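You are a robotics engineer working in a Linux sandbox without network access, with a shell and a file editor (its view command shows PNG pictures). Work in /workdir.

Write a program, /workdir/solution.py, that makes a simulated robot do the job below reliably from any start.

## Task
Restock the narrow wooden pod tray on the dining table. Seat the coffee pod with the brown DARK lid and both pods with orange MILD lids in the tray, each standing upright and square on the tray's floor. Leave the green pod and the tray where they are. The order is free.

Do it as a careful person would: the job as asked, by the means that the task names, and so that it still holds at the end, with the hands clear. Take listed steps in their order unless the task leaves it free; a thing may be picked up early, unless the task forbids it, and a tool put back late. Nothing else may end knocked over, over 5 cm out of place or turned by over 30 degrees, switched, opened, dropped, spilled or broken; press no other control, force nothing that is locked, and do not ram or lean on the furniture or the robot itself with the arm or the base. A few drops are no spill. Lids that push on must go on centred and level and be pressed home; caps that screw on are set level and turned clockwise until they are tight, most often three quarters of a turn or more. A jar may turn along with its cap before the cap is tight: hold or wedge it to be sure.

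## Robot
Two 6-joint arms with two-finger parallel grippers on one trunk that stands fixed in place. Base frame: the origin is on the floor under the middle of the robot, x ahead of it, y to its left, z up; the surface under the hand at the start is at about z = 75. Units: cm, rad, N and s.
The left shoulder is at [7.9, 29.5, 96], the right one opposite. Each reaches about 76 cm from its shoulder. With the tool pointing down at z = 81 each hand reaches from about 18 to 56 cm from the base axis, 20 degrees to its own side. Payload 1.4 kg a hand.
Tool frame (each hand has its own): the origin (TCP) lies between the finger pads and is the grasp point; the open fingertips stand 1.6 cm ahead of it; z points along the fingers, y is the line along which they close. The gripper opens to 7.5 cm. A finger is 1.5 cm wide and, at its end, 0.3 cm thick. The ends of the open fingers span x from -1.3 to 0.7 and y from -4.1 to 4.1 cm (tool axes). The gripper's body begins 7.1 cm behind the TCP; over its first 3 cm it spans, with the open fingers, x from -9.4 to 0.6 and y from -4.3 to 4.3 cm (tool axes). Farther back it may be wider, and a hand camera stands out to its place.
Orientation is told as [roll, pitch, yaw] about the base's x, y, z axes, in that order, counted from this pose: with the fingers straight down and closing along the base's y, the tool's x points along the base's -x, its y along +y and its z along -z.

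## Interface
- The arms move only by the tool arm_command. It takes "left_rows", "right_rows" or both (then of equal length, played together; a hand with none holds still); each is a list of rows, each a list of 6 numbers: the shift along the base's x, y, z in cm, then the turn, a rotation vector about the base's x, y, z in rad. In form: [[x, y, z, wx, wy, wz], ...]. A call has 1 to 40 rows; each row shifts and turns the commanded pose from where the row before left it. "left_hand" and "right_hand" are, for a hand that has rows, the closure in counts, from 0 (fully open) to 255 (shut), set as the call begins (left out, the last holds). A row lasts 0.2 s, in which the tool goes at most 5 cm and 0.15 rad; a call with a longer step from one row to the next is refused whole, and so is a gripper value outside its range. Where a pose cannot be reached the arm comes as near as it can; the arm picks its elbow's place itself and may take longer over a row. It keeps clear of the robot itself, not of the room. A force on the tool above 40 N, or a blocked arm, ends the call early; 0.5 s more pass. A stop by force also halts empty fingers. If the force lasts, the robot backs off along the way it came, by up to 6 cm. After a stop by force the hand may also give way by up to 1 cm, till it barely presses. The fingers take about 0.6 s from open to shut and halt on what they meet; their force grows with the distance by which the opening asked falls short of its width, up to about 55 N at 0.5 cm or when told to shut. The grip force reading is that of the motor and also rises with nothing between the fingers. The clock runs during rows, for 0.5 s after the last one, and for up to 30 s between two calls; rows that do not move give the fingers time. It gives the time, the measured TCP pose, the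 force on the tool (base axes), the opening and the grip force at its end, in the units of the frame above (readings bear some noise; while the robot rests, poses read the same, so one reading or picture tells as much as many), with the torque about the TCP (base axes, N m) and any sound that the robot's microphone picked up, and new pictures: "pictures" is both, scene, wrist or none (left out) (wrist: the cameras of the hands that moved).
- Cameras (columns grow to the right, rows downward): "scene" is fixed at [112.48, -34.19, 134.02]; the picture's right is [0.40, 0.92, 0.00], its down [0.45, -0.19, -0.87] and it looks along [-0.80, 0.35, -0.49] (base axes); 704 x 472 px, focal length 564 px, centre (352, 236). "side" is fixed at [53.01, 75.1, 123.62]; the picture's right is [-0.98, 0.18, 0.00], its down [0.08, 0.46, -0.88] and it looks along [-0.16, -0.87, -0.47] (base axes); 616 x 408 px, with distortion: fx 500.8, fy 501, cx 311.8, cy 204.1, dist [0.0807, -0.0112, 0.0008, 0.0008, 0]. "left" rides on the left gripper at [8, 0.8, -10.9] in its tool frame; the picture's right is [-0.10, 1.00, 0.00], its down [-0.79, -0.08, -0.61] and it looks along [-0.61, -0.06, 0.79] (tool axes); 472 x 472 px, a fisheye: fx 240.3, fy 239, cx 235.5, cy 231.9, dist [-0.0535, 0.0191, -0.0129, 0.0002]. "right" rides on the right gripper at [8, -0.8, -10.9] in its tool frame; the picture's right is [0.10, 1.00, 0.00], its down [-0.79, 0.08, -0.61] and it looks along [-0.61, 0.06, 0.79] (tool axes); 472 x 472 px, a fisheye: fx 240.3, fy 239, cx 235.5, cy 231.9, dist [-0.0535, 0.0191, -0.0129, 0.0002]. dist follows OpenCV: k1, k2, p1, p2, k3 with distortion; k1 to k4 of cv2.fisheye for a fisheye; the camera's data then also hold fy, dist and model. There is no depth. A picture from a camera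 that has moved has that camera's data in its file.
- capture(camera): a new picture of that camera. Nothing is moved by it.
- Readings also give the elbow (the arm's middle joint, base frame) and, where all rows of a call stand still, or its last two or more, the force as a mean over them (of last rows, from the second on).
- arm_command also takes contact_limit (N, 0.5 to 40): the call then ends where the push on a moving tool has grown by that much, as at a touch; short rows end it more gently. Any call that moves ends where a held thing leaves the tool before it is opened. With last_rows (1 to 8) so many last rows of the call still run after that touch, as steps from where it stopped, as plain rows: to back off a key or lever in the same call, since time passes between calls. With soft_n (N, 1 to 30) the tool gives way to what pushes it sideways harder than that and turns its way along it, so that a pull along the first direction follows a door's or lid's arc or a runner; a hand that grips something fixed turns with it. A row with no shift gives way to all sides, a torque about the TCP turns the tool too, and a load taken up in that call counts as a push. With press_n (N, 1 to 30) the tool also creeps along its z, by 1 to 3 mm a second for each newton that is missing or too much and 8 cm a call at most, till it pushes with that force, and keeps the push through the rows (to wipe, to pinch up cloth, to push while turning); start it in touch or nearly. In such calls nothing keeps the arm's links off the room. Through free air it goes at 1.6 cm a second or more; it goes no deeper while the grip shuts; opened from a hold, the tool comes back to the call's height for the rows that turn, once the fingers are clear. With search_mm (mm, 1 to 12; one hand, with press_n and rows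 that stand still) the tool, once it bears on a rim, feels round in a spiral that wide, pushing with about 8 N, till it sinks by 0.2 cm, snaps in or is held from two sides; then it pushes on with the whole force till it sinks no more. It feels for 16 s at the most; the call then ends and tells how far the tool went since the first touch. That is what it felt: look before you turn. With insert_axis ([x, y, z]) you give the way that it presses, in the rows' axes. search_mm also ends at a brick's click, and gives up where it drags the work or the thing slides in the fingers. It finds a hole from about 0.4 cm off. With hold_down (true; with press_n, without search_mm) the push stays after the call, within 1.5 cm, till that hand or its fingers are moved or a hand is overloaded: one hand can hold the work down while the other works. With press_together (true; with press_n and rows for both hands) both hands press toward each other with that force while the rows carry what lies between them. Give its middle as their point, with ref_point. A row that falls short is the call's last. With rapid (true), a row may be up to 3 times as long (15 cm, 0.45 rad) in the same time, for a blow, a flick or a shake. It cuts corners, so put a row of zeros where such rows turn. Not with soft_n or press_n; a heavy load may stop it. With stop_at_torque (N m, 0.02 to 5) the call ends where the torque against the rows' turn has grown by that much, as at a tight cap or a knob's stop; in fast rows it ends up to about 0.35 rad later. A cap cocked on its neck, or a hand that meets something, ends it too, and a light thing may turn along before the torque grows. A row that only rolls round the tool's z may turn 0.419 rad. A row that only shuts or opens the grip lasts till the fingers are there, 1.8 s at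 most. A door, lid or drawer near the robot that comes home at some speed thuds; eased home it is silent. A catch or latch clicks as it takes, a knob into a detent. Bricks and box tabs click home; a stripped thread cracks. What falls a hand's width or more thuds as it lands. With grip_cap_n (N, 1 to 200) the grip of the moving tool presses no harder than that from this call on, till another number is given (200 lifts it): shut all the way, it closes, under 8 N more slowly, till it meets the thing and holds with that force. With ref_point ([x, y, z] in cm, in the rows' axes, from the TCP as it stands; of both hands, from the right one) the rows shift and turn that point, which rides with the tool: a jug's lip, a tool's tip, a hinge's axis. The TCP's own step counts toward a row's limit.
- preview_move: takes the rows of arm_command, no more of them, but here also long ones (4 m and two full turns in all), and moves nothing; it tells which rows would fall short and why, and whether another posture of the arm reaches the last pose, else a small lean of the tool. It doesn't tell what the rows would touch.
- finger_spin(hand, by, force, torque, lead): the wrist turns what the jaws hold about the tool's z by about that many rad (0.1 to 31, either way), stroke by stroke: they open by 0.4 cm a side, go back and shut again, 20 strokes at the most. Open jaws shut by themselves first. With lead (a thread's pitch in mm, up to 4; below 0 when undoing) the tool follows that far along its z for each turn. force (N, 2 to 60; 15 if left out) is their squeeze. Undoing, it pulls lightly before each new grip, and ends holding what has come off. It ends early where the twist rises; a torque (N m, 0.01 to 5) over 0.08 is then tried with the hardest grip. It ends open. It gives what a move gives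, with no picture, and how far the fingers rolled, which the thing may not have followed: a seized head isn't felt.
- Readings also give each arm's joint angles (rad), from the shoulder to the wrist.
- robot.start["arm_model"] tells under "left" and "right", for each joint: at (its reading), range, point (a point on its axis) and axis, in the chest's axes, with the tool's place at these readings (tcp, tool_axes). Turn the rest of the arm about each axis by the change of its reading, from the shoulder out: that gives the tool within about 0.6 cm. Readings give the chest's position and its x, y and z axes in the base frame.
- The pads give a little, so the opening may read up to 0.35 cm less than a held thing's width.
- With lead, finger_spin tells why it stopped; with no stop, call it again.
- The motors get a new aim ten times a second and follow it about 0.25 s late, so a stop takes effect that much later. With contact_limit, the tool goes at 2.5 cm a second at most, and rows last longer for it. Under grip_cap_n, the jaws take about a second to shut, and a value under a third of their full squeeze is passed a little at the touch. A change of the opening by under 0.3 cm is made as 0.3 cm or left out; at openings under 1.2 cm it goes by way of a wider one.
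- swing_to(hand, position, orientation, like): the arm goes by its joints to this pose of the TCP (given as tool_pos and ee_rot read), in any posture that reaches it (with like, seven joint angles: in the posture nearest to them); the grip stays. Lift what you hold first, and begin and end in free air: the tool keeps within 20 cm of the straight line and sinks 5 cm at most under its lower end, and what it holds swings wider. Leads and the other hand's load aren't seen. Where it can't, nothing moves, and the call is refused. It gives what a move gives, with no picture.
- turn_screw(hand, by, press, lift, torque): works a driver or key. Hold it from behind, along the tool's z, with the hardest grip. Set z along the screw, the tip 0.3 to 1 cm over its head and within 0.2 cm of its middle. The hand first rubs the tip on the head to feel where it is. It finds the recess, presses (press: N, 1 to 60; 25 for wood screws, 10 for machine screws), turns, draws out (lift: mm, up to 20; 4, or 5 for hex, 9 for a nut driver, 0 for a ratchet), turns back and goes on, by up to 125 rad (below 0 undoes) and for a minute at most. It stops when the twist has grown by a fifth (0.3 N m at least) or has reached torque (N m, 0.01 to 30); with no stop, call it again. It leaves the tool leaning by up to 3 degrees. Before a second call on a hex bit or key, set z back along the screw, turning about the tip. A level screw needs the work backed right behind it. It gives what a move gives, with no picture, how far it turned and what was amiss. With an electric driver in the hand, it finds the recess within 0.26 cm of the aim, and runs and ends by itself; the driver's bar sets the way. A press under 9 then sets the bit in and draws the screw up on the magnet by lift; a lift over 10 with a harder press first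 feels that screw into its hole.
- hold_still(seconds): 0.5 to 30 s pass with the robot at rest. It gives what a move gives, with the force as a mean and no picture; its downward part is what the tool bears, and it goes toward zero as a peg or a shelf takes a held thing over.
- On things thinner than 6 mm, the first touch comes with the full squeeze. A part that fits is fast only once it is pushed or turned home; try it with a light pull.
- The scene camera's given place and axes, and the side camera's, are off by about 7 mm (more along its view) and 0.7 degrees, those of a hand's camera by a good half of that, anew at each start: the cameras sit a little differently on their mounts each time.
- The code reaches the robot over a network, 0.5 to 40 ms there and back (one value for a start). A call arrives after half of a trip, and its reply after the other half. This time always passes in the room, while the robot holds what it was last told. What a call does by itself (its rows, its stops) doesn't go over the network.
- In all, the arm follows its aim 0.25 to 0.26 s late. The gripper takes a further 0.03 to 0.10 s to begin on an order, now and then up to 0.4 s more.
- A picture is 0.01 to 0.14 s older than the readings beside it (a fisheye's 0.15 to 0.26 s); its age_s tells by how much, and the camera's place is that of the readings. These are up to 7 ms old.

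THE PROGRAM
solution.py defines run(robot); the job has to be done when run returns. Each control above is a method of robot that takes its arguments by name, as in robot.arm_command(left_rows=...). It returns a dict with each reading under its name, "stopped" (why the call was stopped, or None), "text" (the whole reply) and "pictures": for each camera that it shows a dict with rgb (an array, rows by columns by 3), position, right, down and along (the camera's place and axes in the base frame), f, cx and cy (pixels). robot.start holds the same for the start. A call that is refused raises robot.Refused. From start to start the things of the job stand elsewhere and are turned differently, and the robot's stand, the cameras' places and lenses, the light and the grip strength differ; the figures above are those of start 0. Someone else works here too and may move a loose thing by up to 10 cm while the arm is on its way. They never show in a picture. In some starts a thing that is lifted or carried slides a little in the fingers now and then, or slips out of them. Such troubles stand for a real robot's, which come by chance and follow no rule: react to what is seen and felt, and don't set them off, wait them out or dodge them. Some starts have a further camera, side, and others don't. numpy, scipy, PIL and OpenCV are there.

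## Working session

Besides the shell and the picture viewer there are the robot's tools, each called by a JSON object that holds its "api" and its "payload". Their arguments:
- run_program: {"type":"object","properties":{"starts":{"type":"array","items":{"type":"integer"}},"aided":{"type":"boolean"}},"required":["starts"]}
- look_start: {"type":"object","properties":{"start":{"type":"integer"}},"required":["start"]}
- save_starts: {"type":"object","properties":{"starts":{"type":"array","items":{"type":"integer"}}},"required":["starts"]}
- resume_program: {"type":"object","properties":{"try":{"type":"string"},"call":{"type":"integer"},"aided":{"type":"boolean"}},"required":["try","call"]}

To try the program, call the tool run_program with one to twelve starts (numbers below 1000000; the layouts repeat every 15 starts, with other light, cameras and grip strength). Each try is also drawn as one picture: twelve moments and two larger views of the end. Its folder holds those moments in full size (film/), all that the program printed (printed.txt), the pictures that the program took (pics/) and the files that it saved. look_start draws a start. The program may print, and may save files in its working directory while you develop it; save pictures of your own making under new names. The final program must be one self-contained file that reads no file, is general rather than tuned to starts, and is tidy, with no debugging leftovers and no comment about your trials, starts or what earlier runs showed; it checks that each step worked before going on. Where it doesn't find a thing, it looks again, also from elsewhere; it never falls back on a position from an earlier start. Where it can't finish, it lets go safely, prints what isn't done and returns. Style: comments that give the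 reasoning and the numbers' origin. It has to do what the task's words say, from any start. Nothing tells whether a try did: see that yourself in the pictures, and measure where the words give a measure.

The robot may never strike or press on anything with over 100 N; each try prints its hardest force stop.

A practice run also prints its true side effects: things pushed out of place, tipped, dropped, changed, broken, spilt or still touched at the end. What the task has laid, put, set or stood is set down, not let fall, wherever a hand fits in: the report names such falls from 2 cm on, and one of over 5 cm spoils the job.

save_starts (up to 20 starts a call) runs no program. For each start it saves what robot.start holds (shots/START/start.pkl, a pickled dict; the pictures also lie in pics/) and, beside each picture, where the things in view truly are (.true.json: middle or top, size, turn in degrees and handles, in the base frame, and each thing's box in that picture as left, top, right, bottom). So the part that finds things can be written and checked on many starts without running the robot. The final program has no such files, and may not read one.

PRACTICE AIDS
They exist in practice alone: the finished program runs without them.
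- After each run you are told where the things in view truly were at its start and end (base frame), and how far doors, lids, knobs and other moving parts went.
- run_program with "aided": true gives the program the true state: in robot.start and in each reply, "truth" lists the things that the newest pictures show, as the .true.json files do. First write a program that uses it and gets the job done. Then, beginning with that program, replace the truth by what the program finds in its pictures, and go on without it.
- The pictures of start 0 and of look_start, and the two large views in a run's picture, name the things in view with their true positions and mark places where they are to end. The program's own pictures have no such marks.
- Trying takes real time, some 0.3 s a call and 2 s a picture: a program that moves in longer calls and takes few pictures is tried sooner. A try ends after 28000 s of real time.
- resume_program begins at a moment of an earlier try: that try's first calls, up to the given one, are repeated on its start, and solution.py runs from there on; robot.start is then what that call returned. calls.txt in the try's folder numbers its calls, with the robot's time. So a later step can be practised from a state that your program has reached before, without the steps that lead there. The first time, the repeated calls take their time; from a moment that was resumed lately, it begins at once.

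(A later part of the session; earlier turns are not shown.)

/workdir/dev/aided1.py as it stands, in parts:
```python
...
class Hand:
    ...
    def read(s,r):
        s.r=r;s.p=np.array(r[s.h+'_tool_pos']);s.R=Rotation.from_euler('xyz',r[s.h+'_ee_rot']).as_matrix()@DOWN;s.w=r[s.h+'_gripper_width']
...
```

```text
high l 63.1 [61.6 15.4 88.8] err [ 0.6  -0.13  0.71] [-0.6  -0.87 -0.67] F [-7.4, 3.0, -0.6] w 7.5  
near l 64.7 [61.6 15.4 83.3] err [-0.09  0.21  0.26] [-0.12  0.13  0.19] F [8.3, -1.3, 1.1] w 7.5  
in l 66.0 [61.6 15.4 80.3] err [-0.14  0.12  0.13] [-0.22  0.15  0.13] F [-1.0, 0.0, 2.0] w 7.5  
at l 67.2 [61.6 15.4 78.8] err [-0.27  0.08 -0.66] [0.09 0.72 0.16] F [-5.3, 2.2, 1.1] w 7.5  
grip l 70.9 [61.33 15.48 78.14] err [ 0.1  -0.1   0.04] [ 0.15 -0.4   0.03] F [-6.2, 2.7, 0.7] w 4.43  
      in hand [0.32 0.16 0.83] 0 [61.6 15.5 77.3]
lift l 72.5 [61.43 15.38 86.18] err [-0.18  0.09 -1.77] [ 0.42  1.37 -0.09] F [1.7, 0.0, -2.2] w 4.43  
      in hand [0.36 0.06 0.96] 1 [61.4 15.5 83.4]
over l 75.4 [40.3  -0.2  84.41] err [ 0.11 -0.14  0.77] [-0.07 -0.21 -0.15] F [3.4, -2.9, -1.1] w 4.43  
      in hand [ 0.21 -0.26  1.13] 1 [40.5 -0.8 84.1]
low l 76.8 [40.21  0.26 81.88] err [ 0.16 -0.38  1.12] [-0.93 -1.21  0.14] F [-0.3, -0.4, 1.7] w 4.43  
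      in hand [ 0.16 -0.39  1.08] 2 [40.4 -0.7 82. ]
lower l 78.3 [40.27  0.38 79.8 ] err [ 0.03  0.12 -0.02] [ 0.23  0.23 -0.03] F [-0.2, -0.2, 1.2] w 4.43  
      in hand [ 0.17 -0.28  1.15] 1 [40.4  0.  78.7]
down l 79.9 [40.2   0.3  78.38] err [ 0.43 -0.18  0.38] [-0.68 -0.89 -0.  ] F [-1.0, 1.0, 3.6] w 4.43  
      in hand [ 0.2  -0.25  1.  ] 1 [40.7 -0.3 77.8]
open l 81.6 [40.63  0.12 78.76] err [-0.18  0.09 -0.16] [ 0.08  0.08 -0.  ] F [0.1, 1.0, 2.3] w 5.83  
      in hand [-0.05 -0.19  0.96] 0 [40.7 -0.3 77.8]
up l 83.5 [40.45  0.21 89.6 ] err [-0.35  0.34 -1.75] [ 1.37  1.71 -0.14] F [0.1, -0.6, -2.7] w 5.83  
      in hand [ 3.95 -0.16  9.3 ] 0 [40.7 -0.3 77.8]
wide l 85.1 [40.1   0.55 87.85] err [ 0.   -0.01  0.01] [0. 0. 0.] F [0.8, -0.1, -1.5] w 7.5  
raise l 86.2 [40.1   0.54 92.  ] err [0.04 0.07 0.08] [0. 0. 0.] F [-0.5, 0.8, -2.8] w 7.5  
park l 89.0 [33. 38. 98.] err [-0.11  0.02  0.54] [-0.02 -1.01  0.12] F [-2.8, -1.8, -0.4] w 7.5  
END [('mild coffee pod', array([35.4,  5.3, 77.8]), 0, True), ('mild coffee pod', array([40.7, -0.3, 77.8]), 0, True), ('decaf coffee pod', array([ 55. , -21.8,  77.3]), 0, np.False_), ('dark coffee pod', array([45.3, -5.4, 77.8]), 0, True)]

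start 5: the program ran to its end; ended at 88 s after 47 calls; force stops 0; side effects: none; picture: runs/003_start5/film.png
truly, at the start (base frame, cm): dark coffee pod middle [59.7, -31.8, 77.3], turned -43.0 degrees; pod tray top [49.3, -14.5, 75.5], turned 51.0 degrees; mild coffee pod middle [65.1, 13.1, 77.3], turned -134.0 degrees; mild coffee pod middle [65.6, 4.8, 77.3], turned 131.0 degrees; pod tray middle [49.3, -14.5, 76.0], turned 51.0 degrees
truly, at the end (base frame, cm): dark coffee pod middle [49.6, -14.3, 77.8], turned -21.0 degrees; pod tray top [49.3, -14.5, 75.5], turned 51.0 degrees; mild coffee pod middle [44.8, -20.4, 77.8], turned -141.0 degrees; mild coffee pod middle [54.4, -8.7, 77.8], turned 115.0 degrees; pod tray middle [49.3, -14.5, 76.0], turned 51.0 degrees; decaf coffee pod middle [65.2, -23.0, 77.3], turned 90.0 degrees
 w 7.47  
PLAN [(np.float64(0.4), 'right', 0, 0, 25.0, 0.0, 22.0)]
raise l 56.5 [54.22 -7.52 92.  ] err [ 0.14 -0.06  0.07] [-0.07 -0.09  0.  ] F [0.5, -0.1, -2.4] w 7.47  
park l 59.9 [33. 38. 98.] err [-0.01 -0.09  0.98] [-0.53 -0.38  0.21] F [-0.9, -1.6, -0.8] w 7.47  
high r 62.2 [ 59.7 -31.8  88.8] err [0.26 0.02 0.66] [-0.1  -1.41  0.12] F [1.7, -0.8, 1.7] w 7.5  
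near r 63.8 [ 59.7 -31.8  83.3] err [0.1  0.05 0.46] [-0.1  -0.27 -0.05] F [0.8, -0.5, 2.0] w 7.5  
in r 65.2 [ 59.7 -31.8  80.3] err [-0.08 -0.05 -0.31] [-0.1   0.42 -0.11] F [-6.1, -0.6, 0.0] w 7.5  
at r 66.3 [ 59.7 -31.8  78.8] err [0.18 0.04 0.09] [-0.05 -0.1   0.09] F [0.3, -0.2, 1.0] w 7.5  
grip r 70.0 [ 59.88 -31.76  78.89] err [-0.16  0.02 -0.4 ] [ 0.05  0.06 -0.09] F [-2.6, -0.3, 0.3] w 4.35  
      in hand [0.52 0.24 1.07] 0 [ 59.7 -31.5  77.3]
lift r 71.6 [ 59.72 -31.74  86.49] err [-0.33  0.01 -1.33] [0.1  1.78 0.05] F [1.0, 0.1, -2.8] w 4.35  
      in hand [0.53 0.23 1.25] 2 [ 59.4 -31.5  83.8]
over r 74.0 [ 49.3  -14.5   85.16] err [0.04 0.07 0.44] [ 0.12 -0.3  -0.21] F [1.3, 0.5, -1.1] w 4.35  
      in hand [ 0.59 -0.37  1.05] 1 [ 49.4 -14.8  84.4]
low r 75.3 [ 49.24 -14.13  82.  ] err [ 0.3  -0.1   1.09] [ 0.56 -1.36 -0.1 ] F [-0.2, 0.2, 1.6] w 4.35  
      in hand [ 0.51 -0.5   0.96] 2 [ 49.7 -14.7  82. ]
lower r 76.8 [ 49.14 -14.03  79.89] err [0.18 0.08 0.07] [-0.06 -0.13  0.26] F [-0.5, -0.6, 2.3] w 4.35  
      in hand [ 0.54 -0.44  0.92] 1 [ 49.4 -14.4  78.9]
down r 78.6 [ 49.22 -14.05  78.36] err [0.21 0.11 0.47] [ 0.21 -0.51 -0.04] F [0.5, 0.4, 4.8] w 4.35  
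      in hand [ 0.51 -0.36  0.9 ] 0 [ 49.5 -14.3  77.8]
open r 80.8 [ 49.43 -13.94  78.83] err [0.04 0.   0.05] [0. 0. 0.] F [-0.2, 0.2, -0.1] w 5.84  
      in hand [ 0.48 -0.38  0.97] 0 [ 49.6 -14.3  77.8]
up r 82.7 [ 49.47 -13.94  89.88] err [-0.64 -0.22 -1.92] [-0.76  2.1   0.1 ] F [0.9, 0.0, -2.7] w 5.84  
      in hand [ 3.42 -0.44  9.59] 0 [ 49.6 -14.3  77.8]
wide r 84.1 [ 48.83 -14.16  87.96] err [ 0.01 -0.01  0.14] [ 0.02 -0.05 -0.  ] F [1.4, 0.3, -1.9] w 7.5  
raise r 85.2 [ 48.84 -14.17  92.  ] err [-0.05  0.   -0.1 ] [0. 0. 0.] F [-0.3, 1.1, -2.3] w 7.5  
park r 87.6 [ 33. -38.  98.] err [ 0.42 -0.08  0.43] [ 0.   -0.78 -0.33] F [5.1, -1.3, 1.3] w 7.5  
END [('mild coffee pod', array([ 44.8, -20.4,  77.8]), 0, True), ('mild coffee pod', array([54.4, -8.7, 77.8]), 0, True), ('dark coffee pod', array([ 49.6, -14.3,  77.8]), 0, True), ('decaf coffee pod', array([ 65.2, -23. ,  77.3]), 0, np.False_)]

start 6: the program ran to its end; ended at 94 s after 50 calls; force stops 0; side effects: none; picture: runs/003_start6/film.png
truly, at the start (base frame, cm): dark coffee pod middle [25.7, -14.9, 77.3], turned -43.0 degrees; pod tray top [54.4, 5.9, 75.5], turned -96.0 degrees; mild coffee pod middle [36.1, 16.0, 77.3], turned -82.0 degrees; mild coffee pod middle [49.8, 34.8, 77.3], turned -49.0 degrees; decaf coffee pod middle [50.0, -11.5, 77.3], turned 90.0 degrees; pod tray middle [54.4, 5.9, 76.0], turned -96.0 degrees
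truly, at the end (base frame, cm): dark coffee pod middle [54.5, 5.7, 77.8], turned -32.0 degrees; pod tray top [54.4, 5.9, 75.5], turned -96.0 degrees; mild coffee pod middle [53.9, -1.3, 77.8], turned -123.0 degrees; mild coffee pod middle [55.3, 13.1, 77.8], turned -79.0 degrees; decaf coffee pod middle [50.0, -11.5, 77.3], turned 90.0 degrees; pod tray middle [54.4, 5.9, 76.0], turned -96.0 degrees
0.46  0.17 -2.01] [ 0.61  2.04 -0.02] F [1.8, -1.5, -1.5] w 5.83  
      in hand [ 2.59 -0.26  9.65] 0 [55.3 13.1 77.8]
wide l 64.5 [54.85 13.61 87.77] err [-0.08 -0.01  0.18] [ 0.09  0.08 -0.1 ] F [0.2, -0.4, -1.9] w 7.5  
PLAN [(np.float64(0.9), 'left', 0, 0, 25.0, -68.0, -60.0)]
high l 67.5 [ 25.7 -14.9  88.8] err [0.1  0.05 1.25] [-1.23 -0.73  0.1 ] F [-2.2, 5.7, -1.7] w 7.5  
near l 69.1 [ 25.7 -14.9  83.3] err [ 0.17 -0.09  0.34] [-0.41 -0.17  0.01] F [-0.3, 0.0, 1.9] w 7.5  
in l 70.5 [ 25.7 -14.9  80.3] err [ 0.02 -0.07  0.02] [ 0.12  0.05 -0.11] F [1.2, 0.5, 1.3] w 7.5  
at l 71.6 [ 25.7 -14.9  78.8] err [ 0.07 -0.07  0.01] [ 0.02  0.01 -0.11] F [0.3, -0.4, 1.8] w 7.5  
grip l 75.2 [ 25.77 -14.97  78.81] err [-0.08  0.18 -0.32] [0.12 0.16 0.18] F [-1.3, 2.5, 1.3] w 4.39  
      in hand [ 0.45 -1.2   1.1 ] 0 [ 24.6 -15.3  77.3]
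lift l 76.7 [ 25.69 -14.79  86.49] err [-0.13  0.34 -1.38] [ 1.32  0.55 -0.  ] F [2.8, -5.2, -2.9] w 4.39  
      in hand [ 0.47 -1.15  1.12] 1 [ 24.5 -14.9  83.9]
over l 80.5 [54.4   5.9  85.11] err [ 0.   -0.24  1.34] [-0.74 -0.97  0.35] F [-5.0, 2.1, -1.0] w 4.41  
      in hand [ 0.82 -0.56  1.1 ] 6 [53.8  5.6 85.1]
low l 81.8 [55.    5.96 82.15] err [ 0.13 -0.15  0.28] [-0.01 -0.18 -0.2 ] F [-13.2, 5.3, 0.0] w 4.41  
      in hand [ 0.84 -0.47  1.19] 5 [54.6  5.8 81. ]
lower l 83.2 [54.93  5.91 80.23] err [ 0.06 -0.03  0.22] [-0.03 -0.14 -0.17] F [0.8, -0.3, 1.1] w 4.41  
      in hand [ 0.81 -0.42  1.11] 5 [54.5  5.9 79.1]
down l 85.0 [54.89  5.88 78.65] err [ 0.16 -0.09  0.58] [-0.48 -0.39 -0.05] F [-0.7, -0.2, 3.4] w 4.41  
      in hand [ 0.83 -0.47  1.08] 3 [54.5  5.8 77.9]
open l 86.5 [55.05  5.79 79.23] err [-0.2   0.1  -0.61] [ 0.17  0.51 -0.06] F [-1.2, -0.2, 1.1] w 5.79  
      in hand [ 0.39 -0.26  0.72] 0 [54.6  5.8 77.8]
up l 88.5 [54.85  5.89 89.62] err [-0.28  0.19 -2.26] [0.98 1.96 0.03] F [-1.7, 0.6, -3.2] w 5.79  
      in hand [ 3.53 -0.    8.89] 0 [54.5  5.7 77.8]
wide l 89.8 [54.57  6.08 87.36] err [ 0.09 -0.1   0.67] [-0.29 -0.41  0.09] F [8.4, -3.7, 0.5] w 7.5  
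raise l 91.0 [54.66  5.98 92.  ] err [-0.53  0.23 -0.04] [0.35 0.64 0.07] F [1.9, -1.7, -0.8] w 7.5  
park l 93.7 [33. 38. 98.] err [ 0.38 -0.41 -0.2 ] [-0.06 -0.58  0.08] F [-1.4, -1.5, -2.5] w 7.5  
END [('decaf coffee pod', array([ 50. , -11.5,  77.3]), 0, np.False_), ('dark coffee pod', array([54.5,  5.7, 77.8]), 0, True), ('mild coffee pod', array([53.9, -1.3, 77.8]), 0, True), ('mild coffee pod', array([55.3, 13.1, 77.8]), 0, True)]

start 7: the program ran to its end; ended at 81 s after 44 calls; force stops 0; side effects: none; picture: runs/003_start7/film.png
truly, at the start (base frame, cm): dark coffee pod middle [42.8, -3.8, 77.3], turned -132.0 degrees; pod tray top [58.7, 15.0, 75.5], turned 94.0 degrees; mild coffee pod middle [33.4, 34.1, 77.3], turned -93.0 degrees; mild coffee pod middle [48.9, 17.9, 77.3], turned 47.0 degrees; pod tray middle [58.7, 15.0, 76.0], turned 94.0 degrees; decaf coffee pod middle [55.0, -7.6, 77.3], turned 90.0 degrees
truly, at the end (base frame, cm): dark coffee pod middle [48.4, -12.4, 77.0], turned 118.0 degrees; pod tray top [58.7, 15.0, 75.5], turned 94.0 degrees; mild coffee pod middle [58.6, 22.1, 77.8], turned -108.0 degrees; mild coffee pod middle [59.5, 7.5, 77.8], turned 41.0 degrees; pod tray middle [58.7, 15.0, 76.0], turned 94.0 degrees; decaf coffee pod middle [55.0, -7.6, 77.3], turned 90.0 degrees
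77.8]
up l 53.5 [58.36 21.67 89.82] err [-0.17  0.21 -0.81] [0.05 0.4  0.11] F [-5.1, -0.1, -2.2] w 5.83  
      in hand [ 3.51  0.37 10.65] 0 [58.6 22.2 77.8]
wide l 54.9 [58.19 21.88 89.01] err [-0.07  0.    0.09] [ 0.01  0.11 -0.  ] F [-7.2, 1.4, -1.4] w 7.5  
PLAN [(np.float64(0.5), 'left', 0, 0, 30.0, -15.0, -22.0)]
high l 56.3 [48.9 17.9 88.8] err [-0.06  0.11 -0.18] [0.2  1.17 0.45] F [6.5, -1.4, 0.6] w 7.5  
near l 57.7 [48.9 17.9 83.3] err [ 0.18 -0.05  0.82] [-0.36 -1.35  0.22] F [-0.4, 1.0, 1.4] w 7.5  
in l 59.0 [48.9 17.9 80.3] err [ 0.19 -0.1  -0.01] [-0.04 -0.55 -0.13] F [-5.3, 1.3, 2.4] w 7.5  
at l 60.1 [48.9 17.9 78.8] err [ 0.03 -0.05  0.01] [ 0.2   0.16 -0.1 ] F [0.0, 0.7, 2.3] w 7.5  
grip l 63.7 [48.93 17.85 78.81] err [-0.27  0.08 -0.3 ] [ 0.2   0.36 -0.29] F [-1.4, 1.4, 1.0] w 4.32  
      in hand [0.38 0.76 1.18] 0 [49.1 18.6 77.3]
lift l 65.4 [48.66 17.93 86.51] err [-0.37  0.11 -1.22] [ 0.37  1.32 -0.06] F [6.2, -1.9, -1.7] w 4.32  
      in hand [0.55 0.71 1.29] 1 [48.6 18.7 83.9]
over l 67.6 [59.22  7.62 85.29] err [0.08 0.21 0.89] [-0.67 -1.11  0.61] F [-11.3, 4.4, -0.7] w 4.32  
      in hand [0.81 1.05 1.35] 2 [59.7  8.8 84.6]
low l 68.9 [58.82  6.65 82.38] err [ 0.36 -0.21  0.63] [-0.37 -0.37 -0.59] F [4.1, -0.8, 0.4] w 4.32  
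      in hand [0.87 1.11 1.24] 1 [59.5  7.5 81.5]
lower l 70.3 [58.9   6.56 80.31] err [ 0.14 -0.05  0.05] [ 0.08 -0.18 -0.22] F [1.3, -1.2, 0.8] w 4.32  
      in hand [0.81 1.14 1.22] 1 [59.4  7.6 78.9]
down l 72.0 [58.86  6.53 78.76] err [ 0.27 -0.19  0.46] [-0.18 -0.69 -0.25] F [5.1, -1.8, 3.5] w 4.32  
      in hand [0.82 1.21 1.17] 0 [59.5  7.5 77.8]
open l 73.8 [59.13  6.34 79.22] err [-0.11  0.   -0.11] [-0.05  0.14  0.34] F [-1.6, 1.4, 2.4] w 5.82  
      in hand [0.67 1.26 1.13] 0 [59.5  7.5 77.8]
up l 75.7 [59.02  6.34 90.11] err [-0.29  0.19 -0.62] [ 0.26  0.64 -0.  ] F [-11.6, 5.4, -2.6] w 5.82  
      in hand [ 5.53  1.19 10.3 ] 0 [59.5  7.5 77.8]
wide l 77.0 [58.73  6.53 89.49] err [-0.08  0.03 -0.28] [ 0.13  0.32 -0.  ] F [3.2, -0.6, 1.4] w 7.5  
raise l 78.0 [58.65  6.56 92.  ] err [ 0.34 -0.1   0.73] [-0.59 -1.18 -0.  ] F [-11.0, 5.2, -2.9] w 7.5  
park l 80.9 [33. 38. 98.] err [-0.25 -0.2  -0.63] [0.79 1.79 0.1 ] F [5.2, 1.5, 2.3] w 7.5  
END [('dark coffee pod', array([ 48.4, -12.4,  77. ]), 82, np.False_), ('decaf coffee pod', array([55. , -7.6, 77.3]), 0, np.False_), ('mild coffee pod', array([58.6, 22.1, 77.8]), 0, True), ('mild coffee pod', array([59.5,  7.5, 77.8]), 0, True)]

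start 8: the program ran to its end; ended at 90 s after 50 calls; force stops 0; side effects: none; picture: runs/003_start8/film.png
truly, at the start (base frame, cm): dark coffee pod middle [55.0, -22.4, 77.3], turned -19.0 degrees; pod tray top [52.2, -3.6, 75.5], turned 162.0 degrees; mild coffee pod middle [62.1, 21.2, 77.3], turned 53.0 degrees; mild coffee pod middle [63.5, 9.5, 77.3], turned -102.0 degrees; pod tray middle [52.2, -3.6, 76.0], turned 162.0 degrees
truly, at the end (base frame, cm): dark coffee pod middle [59.6, -5.8, 77.8], turned -34.0 degrees; pod tray top [52.2, -3.6, 75.5], turned 162.0 degrees; mild coffee pod middle [45.3, -1.4, 77.8], turned 23.0 degrees; mild coffee pod middle [52.4, -3.7, 77.8], turned -118.0 degrees; decaf coffee pod middle [63.7, -18.0, 77.3], turned 90.0 degrees; pod tray middle [52.2, -3.6, 76.0], turned 162.0 degrees
l 60.5 [52.57 -3.31 90.04] err [-0.33  0.26 -1.89] [ 0.87  1.43 -0.15] F [-0.2, 0.7, -2.9] w 5.75  
      in hand [ 6.09 -0.4   8.38] 0 [52.4 -3.7 77.8]
wide l 61.9 [52.24 -3.05 88.15] err [ 0.02 -0.01  0.25] [0. 0. 0.] F [-0.9, 0.3, -1.8] w 7.46  
PLAN [(np.float64(0.6), 'left', 0, 0, 30.0, -7.0, -38.0)]
high l 64.1 [62.1 21.2 88.8] err [ 0.18 -0.06  1.4 ] [-0.4  -1.53  0.16] F [-8.7, 1.6, -1.6] w 7.46  
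near l 65.7 [62.1 21.2 83.3] err [0.3  0.   0.35] [-0.01 -0.08  0.17] F [-0.7, -0.7, 2.4] w 7.46  
in l 67.0 [62.1 21.2 80.3] err [ 0.04 -0.04  0.07] [-0.04 -0.31  0.11] F [0.6, -0.6, 1.9] w 7.46  
at l 68.1 [62.1 21.2 78.8] err [-0.09  0.03 -0.06] [0.01 0.09 0.11] F [0.4, 0.5, 2.8] w 7.46  
grip l 71.7 [62.01 21.23 78.74] err [-0.11  0.05 -0.39] [ 0.15  0.38 -0.34] F [-3.8, -0.4, 0.9] w 4.39  
      in hand [ 0.31 -0.25  1.03] 0 [62.1 21.  77.3]
lift l 73.2 [61.9  21.28 86.35] err [-0.3  -0.01 -1.65] [ 0.2   1.48 -0.  ] F [0.4, -0.5, -2.4] w 4.39  
      in hand [ 0.37 -0.14  1.16] 2 [61.8 21.1 83.5]
over l 76.3 [45.16 -1.31 84.7 ] err [0.01 0.08 0.59] [-0.05 -0.06 -0.09] F [1.5, -1.1, -1.1] w 4.39  
      in hand [ 0.31 -0.21  1.19] 1 [45.3 -1.6 84.1]
low l 77.7 [45.03 -0.94 81.99] err [ 0.37 -0.21  1.17] [-0.93 -1.05  0.03] F [0.2, -0.5, 1.9] w 4.39  
      in hand [ 0.25 -0.37  1.21] 2 [45.5 -1.7 82. ]
lower l 79.2 [45.06 -0.76 79.96] err [-0.04 -0.01 -0.01] [-0.19 -0.25  0.2 ] F [0.0, -0.9, 1.7] w 4.39  
      in hand [ 0.25 -0.37  1.19] 1 [45.1 -1.3 78.8]
down l 80.8 [45.08 -0.78 78.45] err [ 0.12 -0.12  0.45] [-0.18 -0.4  -0.14] F [-3.9, 2.1, 4.1] w 4.39  
      in hand [ 0.29 -0.4   1.1 ] 1 [45.2 -1.4 77.8]
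open l 82.5 [45.2 -0.9 78.9] err [-0.15  0.12 -0.66] [ 0.45  0.67 -0.03] F [-3.0, 2.4, 1.6] w 5.8  
      in hand [-0.28 -0.34  0.67] 0 [45.3 -1.4 77.8]
up l 84.4 [45.05 -0.78 89.24] err [-0.24  0.34 -1.45] [0.92 0.95 0.08] F [-0.1, -0.2, -2.4] w 5.8  
      in hand [ 3.88 -0.5   9.26] 0 [45.3 -1.4 77.8]
wide l 85.8 [44.81 -0.44 87.79] err [ 0.   -0.03  0.05] [-0.07 -0.09 -0.11] F [0.6, -1.6, -2.1] w 7.5  
raise l 86.9 [44.81 -0.47 92.  ] err [ 0.14 -0.06  0.02] [-0.08  0.06 -0.05] F [-1.7, 0.4, -2.5] w 7.5  
park l 89.8 [33. 38. 98.] err [-0.14 -0.03  0.8 ] [ 0.12 -0.94  0.14] F [-0.7, -0.5, -0.1] w 7.5  
END [('dark coffee pod', array([59.6, -5.8, 77.8]), 0, True), ('mild coffee pod', array([45.3, -1.4, 77.8]), 0, True), ('mild coffee pod', array([52.4, -3.7, 77.8]), 0, True), ('decaf coffee pod', array([ 63.7, -18. ,  77.3]), 0, np.False_)]

start 9: the program ran to its end; ended at 87 s after 50 calls; force stops 0; side effects: none; picture: runs/003_start9/film.png
truly, at the start (base frame, cm): dark coffee pod middle [41.2, -26.7, 77.3], turned -87.0 degrees; pod tray top [59.6, -3.5, 75.5], turned 76.0 degrees; mild coffee pod middle [35.5, -4.2, 77.3], turned -168.0 degrees; mild coffee pod middle [47.5, 14.8, 77.3], turned -179.0 degrees; decaf coffee pod middle [55.0, -29.9, 77.3], turned 90.0 degrees; pod tray middle [59.6, -3.5, 76.0], turned 76.0 degrees
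truly, at the end (base frame, cm): dark coffee pod middle [58.1, -10.5, 77.8], turned -54.0 degrees; pod tray top [59.6, -3.5, 75.5], turned 76.0 degrees; mild coffee pod middle [59.9, -3.4, 77.8], turned -149.0 degrees; mild coffee pod middle [61.7, 3.5, 77.8], turned -178.0 degrees; decaf coffee pod middle [55.0, -29.9, 77.3], turned 90.0 degrees
1 -10.5  77.8]
up r 59.0 [ 58.1  -10.4   89.92] err [-0.4  -0.18 -1.78] [-0.45  1.61  0.1 ] F [0.2, -1.2, -1.2] w 5.81  
      in hand [ 3.85 -0.1   9.6 ] 0 [ 58.1 -10.5  77.8]
wide r 60.3 [ 57.7  -10.58  88.14] err [-0.06  0.    0.24] [0. 0. 0.] F [-1.9, -1.5, -2.7] w 7.51  
PLAN [(np.float64(1.2), 'right', 0, 0, 40.0, 38.0, 60.0)]
high r 62.3 [35.5 -4.2 88.8] err [0.06 0.04 0.55] [ 0.27 -0.07  0.35] F [2.8, 2.7, 0.5] w 7.51  
near r 63.8 [35.5 -4.2 83.3] err [0.19 0.17 0.56] [ 0.59 -0.98 -0.14] F [0.8, 0.1, 1.8] w 7.51  
in r 65.1 [35.5 -4.2 80.3] err [ 0.11 -0.01  0.02] [-0.04 -0.17 -0.14] F [-0.3, -0.1, 0.8] w 7.51  
at r 66.2 [35.5 -4.2 78.8] err [ 0.02 -0.01  0.06] [-0.07  0.1  -0.09] F [-1.2, 0.5, 2.2] w 7.51  
grip r 69.8 [35.52 -4.21 78.86] err [-0.02  0.02 -0.01] [0.   0.   0.06] F [-1.2, -0.2, 2.4] w 4.43  
      in hand [0.95 0.07 1.22] 0 [35.5 -4.1 77.3]
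lift r 71.3 [35.5  -4.19 86.85] err [-0.23 -0.12 -1.04] [-0.98  0.98  0.08] F [1.2, -0.3, -2.6] w 4.4  
      in hand [ 0.92 -0.01  1.2 ] 3 [35.3 -4.3 84.3]
over r 74.0 [59.6  -3.5  85.81] err [-0.12  0.33  0.97] [ 0.74 -0.53 -0.26] F [-8.1, -2.4, -0.6] w 4.4  
      in hand [0.96 0.38 1.25] 5 [59.2 -2.9 85.2]
low r 75.3 [59.88 -3.77 82.38] err [ 0.15 -0.04  0.52] [ 0.3  -0.27 -0.09] F [-0.2, 1.2, 2.1] w 4.4  
      in hand [0.92 0.31 1.19] 4 [59.8 -3.6 81.4]
lower r 76.6 [59.83 -3.71 80.3 ] err [-0.05 -0.18 -0.42] [-0.05  0.28  0.17] F [1.9, 0.8, 0.5] w 4.4  
      in hand [0.95 0.24 1.26] 4 [59.6 -3.7 78.3]
down r 78.0 [59.78 -3.69 78.88] err [0.18 0.05 0.57] [ 0.15 -0.19  0.32] F [-1.7, -0.9, 1.8] w 4.4  
      in hand [1.03 0.16 1.15] 4 [59.8 -3.6 77.9]
open r 79.7 [59.96 -3.64 79.45] err [-0.07 -0.04 -0.33] [-0.04 -0.08 -0.25] F [-2.7, -0.9, 0.5] w 5.81  
      in hand [0.66 0.14 1.17] 0 [59.9 -3.4 77.8]
up r 81.6 [59.89 -3.68 90.12] err [-0.33 -0.18 -1.73] [-0.53  1.48  0.04] F [3.4, 0.8, -2.2] w 5.81  
      in hand [ 6.23 -0.22  8.58] 0 [59.9 -3.4 77.8]
wide r 83.0 [59.56 -3.86 88.39] err [-0.02  0.02  0.  ] [0. 0. 0.] F [4.0, 2.3, -0.9] w 7.51  
raise r 84.1 [59.54 -3.84 92.  ] err [0.55 0.23 2.56] [ 1.13 -2.87  0.03] F [0.0, 0.2, 1.5] w 7.51  
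park r 87.0 [ 33. -38.  98.] err [ 0.22  0.12 -1.38] [ 0.8   1.85 -0.73] F [2.9, -0.2, 0.9] w 7.51  
END [('mild coffee pod', array([59.9, -3.4, 77.8]), 0, True), ('mild coffee pod', array([61.7,  3.5, 77.8]), 0, True), ('decaf coffee pod', array([ 55. , -29.9,  77.3]), 0, np.False_), ('dark coffee pod', array([ 58.1, -10.5,  77.8]), 0, True)]

start 10: the program ran to its end; ended at 92 s after 50 calls; force stops 0; side effects: none; picture: runs/003_start10/film.png
truly, at the start (base frame, cm): dark coffee pod middle [37.3, -17.6, 77.3], turned 21.0 degrees; pod tray top [47.7, -9.1, 75.5], turned 180.0 degrees; mild coffee pod middle [48.4, 14.1, 77.3], turned 155.0 degrees; mild coffee pod middle [66.5, -3.1, 77.3], turned 59.0 degrees; pod tray middle [47.7, -9.1, 76.0], turned 180.0 degrees; decaf coffee pod middle [60.0, -26.5, 77.3], turned 90.0 degrees
truly, at the end (base frame, cm): dark coffee pod middle [47.7, -8.9, 77.8], turned -17.0 degrees; pod tray top [47.7, -9.1, 75.5], turned 180.0 degrees; mild coffee pod middle [40.4, -9.2, 77.8], turned 133.0 degrees; mild coffee pod middle [55.3, -9.2, 77.8], turned 41.0 degrees; decaf coffee pod middle [60.0, -26.5, 77.3], turned 90.0 degrees; pod tray middle [47.7, -9.1, 76.0], turned 180.0 degrees
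 0.03] [0. 0. 0.] F [0.1, 1.8, -2.3] w 7.48  
PLAN [(np.float64(0.4), 'right', 0, 0, 10.0, 60.0, 22.0)]
raise l 62.1 [54.9  -9.46 92.  ] err [ 0.07 -0.04  0.16] [-0.12 -0.12 -0.06] F [-4.4, 3.8, -3.4] w 7.48  
park l 65.6 [33. 38. 98.] err [ 0.04 -0.42  1.15] [-0.15 -0.85  0.2 ] F [0.3, -1.7, -0.3] w 7.48  
high r 67.8 [ 37.3 -17.6  88.8] err [-0.09 -0.26  0.26] [0.52 0.16 0.12] F [-3.3, -2.1, -0.3] w 7.5  
near r 69.1 [ 37.3 -17.6  83.3] err [0.59 0.15 0.3 ] [ 0.27 -0.74  0.18] F [0.3, -0.7, 1.8] w 7.5  
in r 70.5 [ 37.3 -17.6  80.3] err [-0.08  0.06 -0.04] [-0.27  0.16  0.28] F [0.4, 0.4, 1.5] w 7.5  
at r 71.6 [ 37.3 -17.6  78.8] err [0.06 0.12 0.06] [-0.18  0.1  -0.07] F [0.3, -0.4, 2.1] w 7.5  
grip r 75.1 [ 37.36 -17.48  78.86] err [-0.04 -0.08 -0.15] [0. 0. 0.] F [-1.0, -0.7, 1.3] w 4.42  
      in hand [ 0.28 -0.    1.38] 0 [ 37.3 -17.6  77.3]
lift r 76.7 [ 37.32 -17.56  86.71] err [-0.5  -0.25 -0.85] [-0.45  1.05  0.11] F [-0.9, -1.0, -1.8] w 4.42  
      in hand [0.28 0.09 1.44] 1 [ 36.7 -17.8  84.4]
over r 78.6 [47.7  -9.1  85.86] err [0.2  0.   0.84] [ 0.17 -1.14 -0.15] F [-10.0, -5.7, -0.4] w 4.42  
      in hand [ 0.13 -0.07  1.61] 2 [48.1 -9.1 85.1]
low r 79.9 [47.5 -9.1 82.4] err [0.21 0.04 0.26] [-0.04 -0.35 -0.13] F [-1.8, -1.5, 0.6] w 4.42  
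      in hand [ 0.16 -0.2   1.56] 1 [47.9 -9.2 81.1]
lower r 81.3 [47.51 -8.96 80.36] err [0.17 0.08 0.15] [-0.08 -0.25 -0.01] F [1.1, -0.4, 0.2] w 4.42  
      in hand [ 0.13 -0.19  1.61] 1 [47.9 -9.  78.9]
down r 83.0 [47.48 -8.98 78.91] err [0.07 0.13 0.43] [ 0.23 -0.12 -0.07] F [-0.1, 0.4, 3.3] w 4.42  
      in hand [ 0.15 -0.11  1.54] 0 [47.7 -8.9 77.8]
open r 84.8 [47.55 -8.85 79.34] err [ 0.04  0.02 -0.03] [ 0.1  -0.08  0.01] F [0.3, -0.3, 1.8] w 5.82  
      in hand [ 0.2  -0.11  1.5 ] 0 [47.7 -8.9 77.8]
up r 86.7 [47.59 -8.83 90.31] err [-0.6  -0.38 -1.95] [-1.06  1.98  0.08] F [1.4, 0.0, -2.2] w 5.82  
      in hand [ 0.72  0.01 10.56] 0 [47.7 -8.9 77.8]
wide r 88.0 [46.99 -9.21 88.36] err [0.14 0.06 0.23] [ 0.18 -0.3   0.01] F [1.7, 1.1, -1.0] w 7.5  
raise r 89.2 [47.13 -9.15 92.  ] err [0.09 0.05 0.56] [ 0.32 -0.61  0.01] F [-3.7, -2.7, -3.0] w 7.5  
park r 91.7 [ 33. -38.  98.] err [ 0.14  0.04 -0.12] [-0.17  0.19 -0.42] F [3.6, -0.7, 0.9] w 7.5  
END [('dark coffee pod', array([47.7, -8.9, 77.8]), 0, True), ('mild coffee pod', array([40.4, -9.2, 77.8]), 0, True), ('mild coffee pod', array([55.3, -9.2, 77.8]), 0, True), ('decaf coffee pod', array([ 60. , -26.5,  77.3]), 0, np.False_)]

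start 11: the program ran to its end; ended at 84 s after 47 calls; force stops 0; side effects: none; picture: runs/003_start11/film.png
truly, at the start (base frame, cm): dark coffee pod middle [26.2, -33.0, 77.3], turned -50.0 degrees; pod tray top [38.9, -14.1, 75.5], turned 5.0 degrees; mild coffee pod middle [41.7, -2.4, 77.3], turned 20.0 degrees; mild coffee pod middle [55.5, 7.9, 77.3], turned 111.0 degrees; pod tray middle [38.9, -14.1, 76.0], turned 5.0 degrees; decaf coffee pod middle [50.0, -32.5, 77.3], turned 90.0 degrees
truly, at the end (base frame, cm): dark coffee pod middle [31.6, -14.6, 77.8], turned -29.0 degrees; pod tray top [38.9, -14.1, 75.5], turned 5.0 degrees; mild coffee pod middle [46.2, -13.5, 77.8], turned 4.0 degrees; mild coffee pod middle [39.1, -14.3, 77.8], turned 81.0 degrees; decaf coffee pod middle [50.0, -32.5, 77.3], turned 90.0 degrees; pod tray middle [38.9, -14.1, 76.0], turned 5.0 degrees
.01] F [0.7, -0.9, -1.2] w 5.78  
      in hand [-0.87 -0.25 11.05] 0 [ 31.6 -14.6  77.8]
wide r 58.4 [ 30.96 -14.37  88.87] err [0.12 0.02 0.1 ] [ 0.16 -0.37 -0.06] F [2.0, 1.1, -0.8] w 7.48  
PLAN [(np.float64(0.1), 'right', 0, 0, 10.0, 38.0, 22.0)]
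high r 60.0 [41.7 -2.4 88.8] err [ 0.07 -0.23  0.5 ] [ 0.52 -0.86 -0.39] F [-5.1, -4.7, -0.4] w 7.48  
near r 61.6 [41.7 -2.4 83.3] err [0.23 0.22 0.61] [ 0.21 -0.45 -0.22] F [0.4, -0.8, 1.1] w 7.48  
in r 62.9 [41.7 -2.4 80.3] err [-0.13  0.01 -0.34] [-0.28  0.55  0.45] F [-3.0, -2.0, 0.8] w 7.48  
at r 64.0 [41.7 -2.4 78.8] err [0.08 0.14 0.22] [ 0.24 -0.21  0.27] F [0.6, 1.3, 1.8] w 7.48  
grip r 67.7 [41.78 -2.26 79.02] err [-0.13 -0.08 -0.23] [ 0.06  0.19 -0.2 ] F [-1.9, -2.1, 0.9] w 4.38  
      in hand [ 0.25 -0.72  1.47] 0 [42.1 -2.9 77.3]
lift r 69.3 [41.65 -2.34 86.79] err [-0.3  -0.26 -1.3 ] [-1.09  1.33  0.11] F [0.2, -0.4, -2.2] w 4.38  
      in hand [ 0.32 -0.69  1.56] 2 [41.7 -3.2 83.9]
over r 71.0 [ 46.27 -13.46  85.49] err [0.08 0.45 0.43] [ 0.06 -0.44  0.17] F [4.8, 2.1, 0.2] w 4.38  
      in hand [ 0.14 -0.36  1.42] 0 [ 46.6 -13.3  84.5]
low r 72.3 [ 46.02 -13.17  82.22] err [0.21 0.07 1.18] [ 0.73 -1.46  0.1 ] F [-0.1, 0.0, 1.5] w 4.38  
      in hand [ 0.11 -0.29  1.41] 2 [ 46.5 -13.3  82. ]
lower r 73.8 [ 46.   -13.26  80.2 ] err [ 0.18  0.04 -0.12] [ 0.08 -0.06  0.03] F [-0.2, 0.3, 1.4] w 4.38  
      in hand [ 0.11 -0.25  1.38] 0 [ 46.4 -13.4  78.7]
down r 75.4 [ 46.05 -13.28  78.68] err [-0.07  0.04  0.43] [-0.17  0.4   0.07] F [1.2, 1.6, 3.9] w 4.38  
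      in hand [ 0.12 -0.32  1.31] 0 [ 46.2 -13.5  77.8]
open r 77.1 [ 45.98 -13.24  79.11] err [ 0.05 -0.02 -0.24] [ 0.13 -0.01 -0.1 ] F [-0.7, 1.0, 2.3] w 5.78  
      in hand [ 0.11 -0.29  1.07] 0 [ 46.2 -13.5  77.8]
up r 79.0 [ 46.03 -13.26  89.87] err [-0.45 -0.29 -1.63] [-0.66  1.59  0.06] F [-3.2, -1.8, -3.2] w 5.78  
      in hand [ 0.85 -0.21 10.42] 0 [ 46.2 -13.5  77.8]
wide r 80.3 [ 45.58 -13.55  88.24] err [0.06 0.1  0.21] [ 0.06 -0.29 -0.12] F [0.1, -0.2, -1.8] w 7.48  
raise r 81.4 [ 45.64 -13.45  92.  ] err [-0.07  0.02 -0.21] [-0.11  0.26  0.06] F [0.6, -0.7, -1.9] w 7.48  
park r 83.8 [ 33. -38.  98.] err [ 0.34 -0.1   0.65] [-0.07 -1.1  -0.37] F [3.8, -0.9, 1.4] w 7.48  
END [('dark coffee pod', array([ 31.6, -14.6,  77.8]), 0, True), ('decaf coffee pod', array([ 50. , -32.5,  77.3]), 0, np.False_), ('mild coffee pod', array([ 46.2, -13.5,  77.8]), 0, True), ('mild coffee pod', array([ 39.1, -14.3,  77.8]), 0, True)]

start 12: the program ran to its end; ended at 85 s after 47 calls; force stops 0; side effects: none; picture: runs/003_start12/film.png
truly, at the start (base frame, cm): dark coffee pod middle [36.4, -18.1, 77.3], turned 76.0 degrees; pod tray top [42.2, -3.7, 75.5], turned 18.0 degrees; mild coffee pod middle [42.0, 9.5, 77.3], turned -147.0 degrees; mild coffee pod middle [56.5, 20.6, 77.3], turned 135.0 degrees; pod tray middle [42.2, -3.7, 76.0], turned 18.0 degrees; decaf coffee pod middle [55.0, -19.4, 77.3], turned 90.0 degrees
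truly, at the end (base frame, cm): dark coffee pod middle [35.1, -5.9, 77.8], turned 90.0 degrees; pod tray top [42.2, -3.9, 75.5], turned 17.0 degrees; mild coffee pod middle [49.3, -1.5, 77.8], turned -161.0 degrees; mild coffee pod middle [42.4, -3.9, 77.8], turned 97.0 degrees; decaf coffee pod middle [55.0, -19.4, 77.3], turned 90.0 degrees; pod tray middle [42.2, -3.9, 76.0], turned 17.0 degrees
77.8]
up r 57.5 [34.76 -4.88 90.4 ] err [-0.46 -0.49 -1.71] [-1.32  1.45  0.09] F [0.1, 0.8, -2.2] w 5.81  
      in hand [ 1.22 -0.8  10.83] 0 [35.1 -5.8 77.8]
wide r 58.8 [34.3  -5.37 88.69] err [0.04 0.01 0.05] [ 0.07 -0.09 -0.  ] F [0.5, 0.7, -1.6] w 7.5  
PLAN [(np.float64(0.2), 'right', 0, 0, 20.0, 45.0, 30.0)]
high r 60.6 [42.   9.5 88.8] err [0.48 0.13 1.  ] [ 1.12 -0.98 -0.78] F [-1.0, -1.3, 0.8] w 7.5  
near r 62.1 [42.   9.5 83.3] err [-0.02  0.03 -0.06] [-0.16  0.01  0.05] F [1.7, 2.5, 1.4] w 7.5  
in r 63.2 [42.   9.5 80.3] err [0.05 0.15 0.45] [ 0.04 -0.19  0.05] F [-1.2, -1.2, 2.3] w 7.5  
at r 64.4 [42.   9.5 78.8] err [-0.05  0.03 -0.03] [ 0.12 -0.28  0.05] F [0.4, 0.8, 1.0] w 7.5  
grip r 68.1 [41.95  9.53 78.77] err [-0.11 -0.15 -0.47] [-0.33  0.32  0.29] F [-2.9, -2.8, 0.4] w 4.32  
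      in hand [ 0.16 -1.02  1.01] 0 [42.7  8.8 77.3]
lift r 69.6 [41.84  9.38 86.3 ] err [-0.17 -0.39 -1.29] [-1.06  1.05 -0.  ] F [-1.4, -1.1, -1.1] w 4.32  
      in hand [ 0.1  -0.93  1.03] 2 [42.5  8.5 84. ]
over r 71.5 [49.24 -1.41 85.01] err [-0.05  0.14  0.17] [-0.1  -0.05  0.27] F [5.0, 3.1, 0.2] w 4.32  
      in hand [-0.2  -0.69  1.01] 0 [50.  -1.6 84.3]
low r 72.8 [48.43 -1.08 81.68] err [0.13 0.01 0.46] [ 0.25 -0.32  0.1 ] F [5.1, 2.9, -1.0] w 4.32  
      in hand [-0.14 -0.88  0.95] 1 [49.4 -1.6 81.3]
lower r 74.2 [48.4  -0.88 79.64] err [0.3  0.26 1.07] [ 1.18 -1.3  -0.18] F [0.0, 0.2, 1.8] w 4.32  
      in hand [-0.16 -0.96  0.93] 2 [49.6 -1.2 79.9]
down r 76.3 [48.34 -0.83 78.11] err [0.02 0.12 0.42] [ 0.06 -0.1   0.02] F [0.4, -0.2, 4.1] w 4.32  
      in hand [-0.24 -0.98  0.86] 0 [49.3 -1.3 77.8]
open r 78.0 [48.36 -0.71 78.53] err [ 0.    0.03 -0.11] [ 0.06 -0.1  -0.  ] F [0.7, -1.0, 3.1] w 5.8  
      in hand [-0.21 -1.09  0.74] 0 [49.3 -1.4 77.8]
up r 80.0 [48.36 -0.68 89.42] err [-0.43 -0.54 -2.03] [-1.46  2.2  -0.11] F [-0.1, -0.7, -2.0] w 5.82  
      in hand [ 1.9  -0.9   9.46] 0 [49.3 -1.5 77.8]
wide r 81.3 [47.93 -1.22 87.39] err [0.18 0.07 0.36] [ 0.27 -0.57  0.04] F [6.0, 3.8, -0.7] w 7.5  
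raise r 82.4 [48.11 -1.15 92.  ] err [0.16 0.13 1.3 ] [ 1.08 -1.43  0.08] F [-4.0, -2.0, -0.6] w 7.5  
park r 85.3 [ 33. -38.  98.] err [-0.05  0.29 -0.56] [-0.66  0.82 -0.25] F [3.4, 0.2, 0.8] w 7.5  
END [('dark coffee pod', array([35.1, -5.9, 77.8]), 0, True), ('mild coffee pod', array([49.3, -1.5, 77.8]), 0, True), ('mild coffee pod', array([42.4, -3.9, 77.8]), 0, True), ('decaf coffee pod', array([ 55. , -19.4,  77.3]), 0, np.False_)]
```

```bash
cd /workdir; grep -n '!!!' runs/003_start*/printed.txt | cut -c1-200; sed -n 5,24p runs/003_start7/printed.txt | cut -c1-330; cat > dev/inhand.py <<'E'
import re,glob,numpy as np
for s in range(1,13):
    L=open(f'runs/003_start{s}/printed.txt').read().split('\n');out=[]
    for i,l in enumerate(L):
        if l.split(' ')[0] in('grip','lift','over','lower'):
            m=re.search(r'in hand \[(.*?)\] (\d+)',L[i+1])
            if m: v=np.array(m.group(1).split(),float);out.append(f"{'| ' if l[0]=='g' else ''}{v[0]:.1f},{v[2]:.1f},{m.group(2)}")
    print(s,' '.join(out))
E
python3 dev/inhand.py
```

```text
runs/003_start10/printed.txt:8:   !!! moved mild coffee pod [48.4 14.1 77.3] [54.4 13.3 77.3] 0
runs/003_start10/printed.txt:12:   !!! moved mild coffee pod [54.4 13.3 77.3] [55.5 13.1 77.3] 0
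runs/003_start6/printed.txt:8:   !!! moved mild coffee pod [36.1 16.  77.3] [27.9 14.1 77.3] 0
runs/003_start7/printed.txt:8:   !!! moved dark coffee pod [42.8 -3.8 77.3] [ 43.6 -10.5  77.3] 0
runs/003_start7/printed.txt:15:   !!! moved dark coffee pod [ 43.6 -10.5  77.3] [ 44.4 -10.6  77. ] 82
runs/003_start7/printed.txt:20:   !!! lost
runs/003_start8/printed.txt:8:   !!! moved dark coffee pod [ 55.  -22.4  77.3] [ 54.7 -13.9  77.3] 0
runs/003_start9/printed.txt:32:   !!! moved dark coffee pod [ 41.2 -26.7  77.3] [ 49.8 -26.4  77.3] 0
PLAN [(np.float64(0.5), 'left', 0, 0, 30.0, -45.0, -22.0), (np.float64(0.3), 'left', 1, 2, 20.0, 7.0, -7.0), (np.float64(0.8), 'left', 2, 1, 30.0, -15.0, -53.0)]
high l 8.6 [42.8 -3.8 88.8] err [-0.15  0.25  0.26] [-0.29 -0.15 -0.15] F [-4.2, 5.7, -0.9] w 7.5  
near l 9.9 [42.8 -3.8 83.3] err [ 0.3  -0.3   0.29] [-0.49 -0.35 -0.26] F [-0.3, 0.3, 1.4] w 7.5  
   !!! moved dark coffee pod [42.8 -3.8 77.3] [ 43.6 -10.5  77.3] 0
up l 11.2 [43.1  -4.1  91.59] err [-0.28  0.29 -1.63] [1.01 0.93 0.14] F [1.1, 1.0, -1.9] w 7.5  
PLAN [(np.float64(0.6), 'left', 0, 0, 30.0, -45.0, -22.0), (np.float64(0.3), 'left', 1, 2, 20.0, 7.0, -7.0), (np.float64(0.8), 'left', 2, 1, 30.0, -15.0, -53.0)]
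high l 13.0 [ 43.6 -10.5  88.8] err [ 0.04 -0.15  1.27] [-1.02 -0.88  0.14] F [-6.1, 7.1, -1.0] w 7.5  
near l 14.5 [ 43.6 -10.5  83.3] err [ 0.27 -0.12  0.24] [-0.17 -0.03  0.31] F [-7.1, 6.7, 1.1] w 7.5  
in l 15.9 [ 43.6 -10.5  80.3] err [-0.06 -0.89  0.91] [-1.66 -0.48 -0.36] F [-1.6, 0.1, 1.7] w 7.5  
at l 17.2 [ 43.6 -10.5  78.8] err [-0.28  0.46 -0.63] [ 1.32  0.68 -0.01] F [-0.1, -1.3, 1.1] w 7.5  
   !!! moved dark coffee pod [ 43.6 -10.5  77.3] [ 44.4 -10.6  77. ] 82
grip l 23.1 [ 43.32 -10.04  78.17] err [ 0.05 -0.01 -0.11] [-0.22  0.06 -0.22] F [-4.8, 3.2, 1.9] w 0.0  
      in hand [-4.06  1.91  3.44] 82 [ 48.4 -12.4  77. ]
lift l 24.7 [ 43.37 -10.05  86.06] err [-0.25  0.67 -1.79] [1.81 1.43 0.08] F [-2.6, 1.2, -2.7] w 0.0  
      in hand [-2.01  1.55  9.13] 82 [ 48.4 -12.4  77. ]
   !!! lost
lost l 26.8 [43.12 -9.38 84.27] err [0.07 0.09 0.16] [ 0.32 -0.33  0.29] F [1.2, -1.6, -1.0] w 7.48  
      in hand [-1.95  1.35  9.29] 82 [ 48.4 -12.4  77. ]
up l 28.8 [43.19 -9.29 95.43] err [ 0.27 -0.13  1.03] [-0.98 -0.96 -0.11] F [-10.2, 11.7, -4.8] w 7.48  
      in hand [ 4.13  1.06 19.84] 82 [ 48.4 -12.4  77. ]
1 | 0.2,1.4,0 0.3,1.6,1 0.0,1.6,1 0.1,1.6,1 | 0.3,1.4,0 0.3,1.5,1 0.2,1.4,1 0.3,1.5,0 | 0.2,1.2,0 0.1,1.2,1 0.3,1.3,1 0.4,1.2,1
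2 | 0.4,1.3,0 0.4,1.4,2 0.8,1.4,1 0.8,1.4,0 | 0.8,1.0,0 0.9,1.1,2 1.0,1.0,1 1.0,1.0,1 | 0.3,1.3,0 0.4,1.4,2 0.1,1.4,1 0.2,1.5,0
3 | 0.4,1.2,0 0.4,1.3,1 0.5,1.4,1 0.5,1.4,0 | 0.2,1.2,0 0.2,1.3,1 0.2,1.4,1 0.1,1.4,1 | 0.2,1.2,0 0.3,1.3,2 0.3,1.1,3 0.3,1.2,2
4 | -0.1,1.1,0 0.1,1.1,1 -0.0,1.3,2 -0.1,1.2,0 | -0.1,1.3,0 0.0,1.4,2 0.0,1.5,2 0.1,1.4,0 | 0.3,0.8,0 0.4,1.0,1 0.2,1.1,1 0.2,1.1,1
5 | 0.8,0.7,0 1.0,0.8,2 0.6,0.9,3 0.6,0.9,2 | 0.9,0.8,0 1.0,0.9,2 0.8,1.2,0 0.8,1.1,0 | 0.5,1.1,0 0.5,1.2,2 0.6,1.1,1 0.5,0.9,1
6 | 0.7,1.3,0 0.7,1.3,2 -0.0,1.1,5 -0.1,1.0,4 | 0.3,1.2,0 0.4,1.2,1 0.5,1.2,2 0.4,1.2,1 | 0.5,1.1,0 0.5,1.1,1 0.8,1.1,6 0.8,1.1,5
7 | -4.1,3.4,82 -2.0,9.1,82 | 0.2,1.2,0 0.3,1.4,1 0.4,1.3,1 0.4,1.2,1 | 0.4,1.2,0 0.6,1.3,1 0.8,1.4,2 0.8,1.2,1
8 | 0.8,0.9,0 0.7,1.0,2 0.7,1.2,2 0.7,1.1,2 | 0.9,1.1,0 1.0,1.2,2 1.0,1.2,0 0.9,1.2,1 | 0.3,1.0,0 0.4,1.2,2 0.3,1.2,1 0.2,1.2,1
9 | 0.9,1.2,0 1.0,1.3,1 1.1,1.3,1 1.1,1.3,0 | 0.3,1.1,0 0.4,1.1,2 0.6,1.1,1 0.6,1.2,1 | 0.9,1.2,0 0.9,1.2,3 1.0,1.2,5 0.9,1.3,4
10 | 0.2,1.0,0 0.2,1.1,2 0.4,1.5,1 0.5,1.5,1 | 1.3,0.7,0 1.3,0.8,1 1.5,0.7,1 1.4,0.5,2 | 0.3,1.4,0 0.3,1.4,1 0.1,1.6,2 0.1,1.6,1
11 | 0.4,1.0,0 0.5,1.1,2 0.6,1.2,2 0.7,1.3,1 | -0.1,1.4,0 -0.1,1.4,1 -0.0,1.4,1 -0.1,1.4,1 | 0.2,1.5,0 0.3,1.6,2 0.1,1.4,0 0.1,1.4,0
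12 | 0.4,1.3,0 0.5,1.4,2 0.2,1.6,1 0.3,1.5,1 | 0.2,1.4,0 0.2,1.4,2 0.5,1.5,1 0.5,1.5,0 | 0.2,1.0,0 0.1,1.0,2 -0.2,1.0,0 -0.2,0.9,2
```

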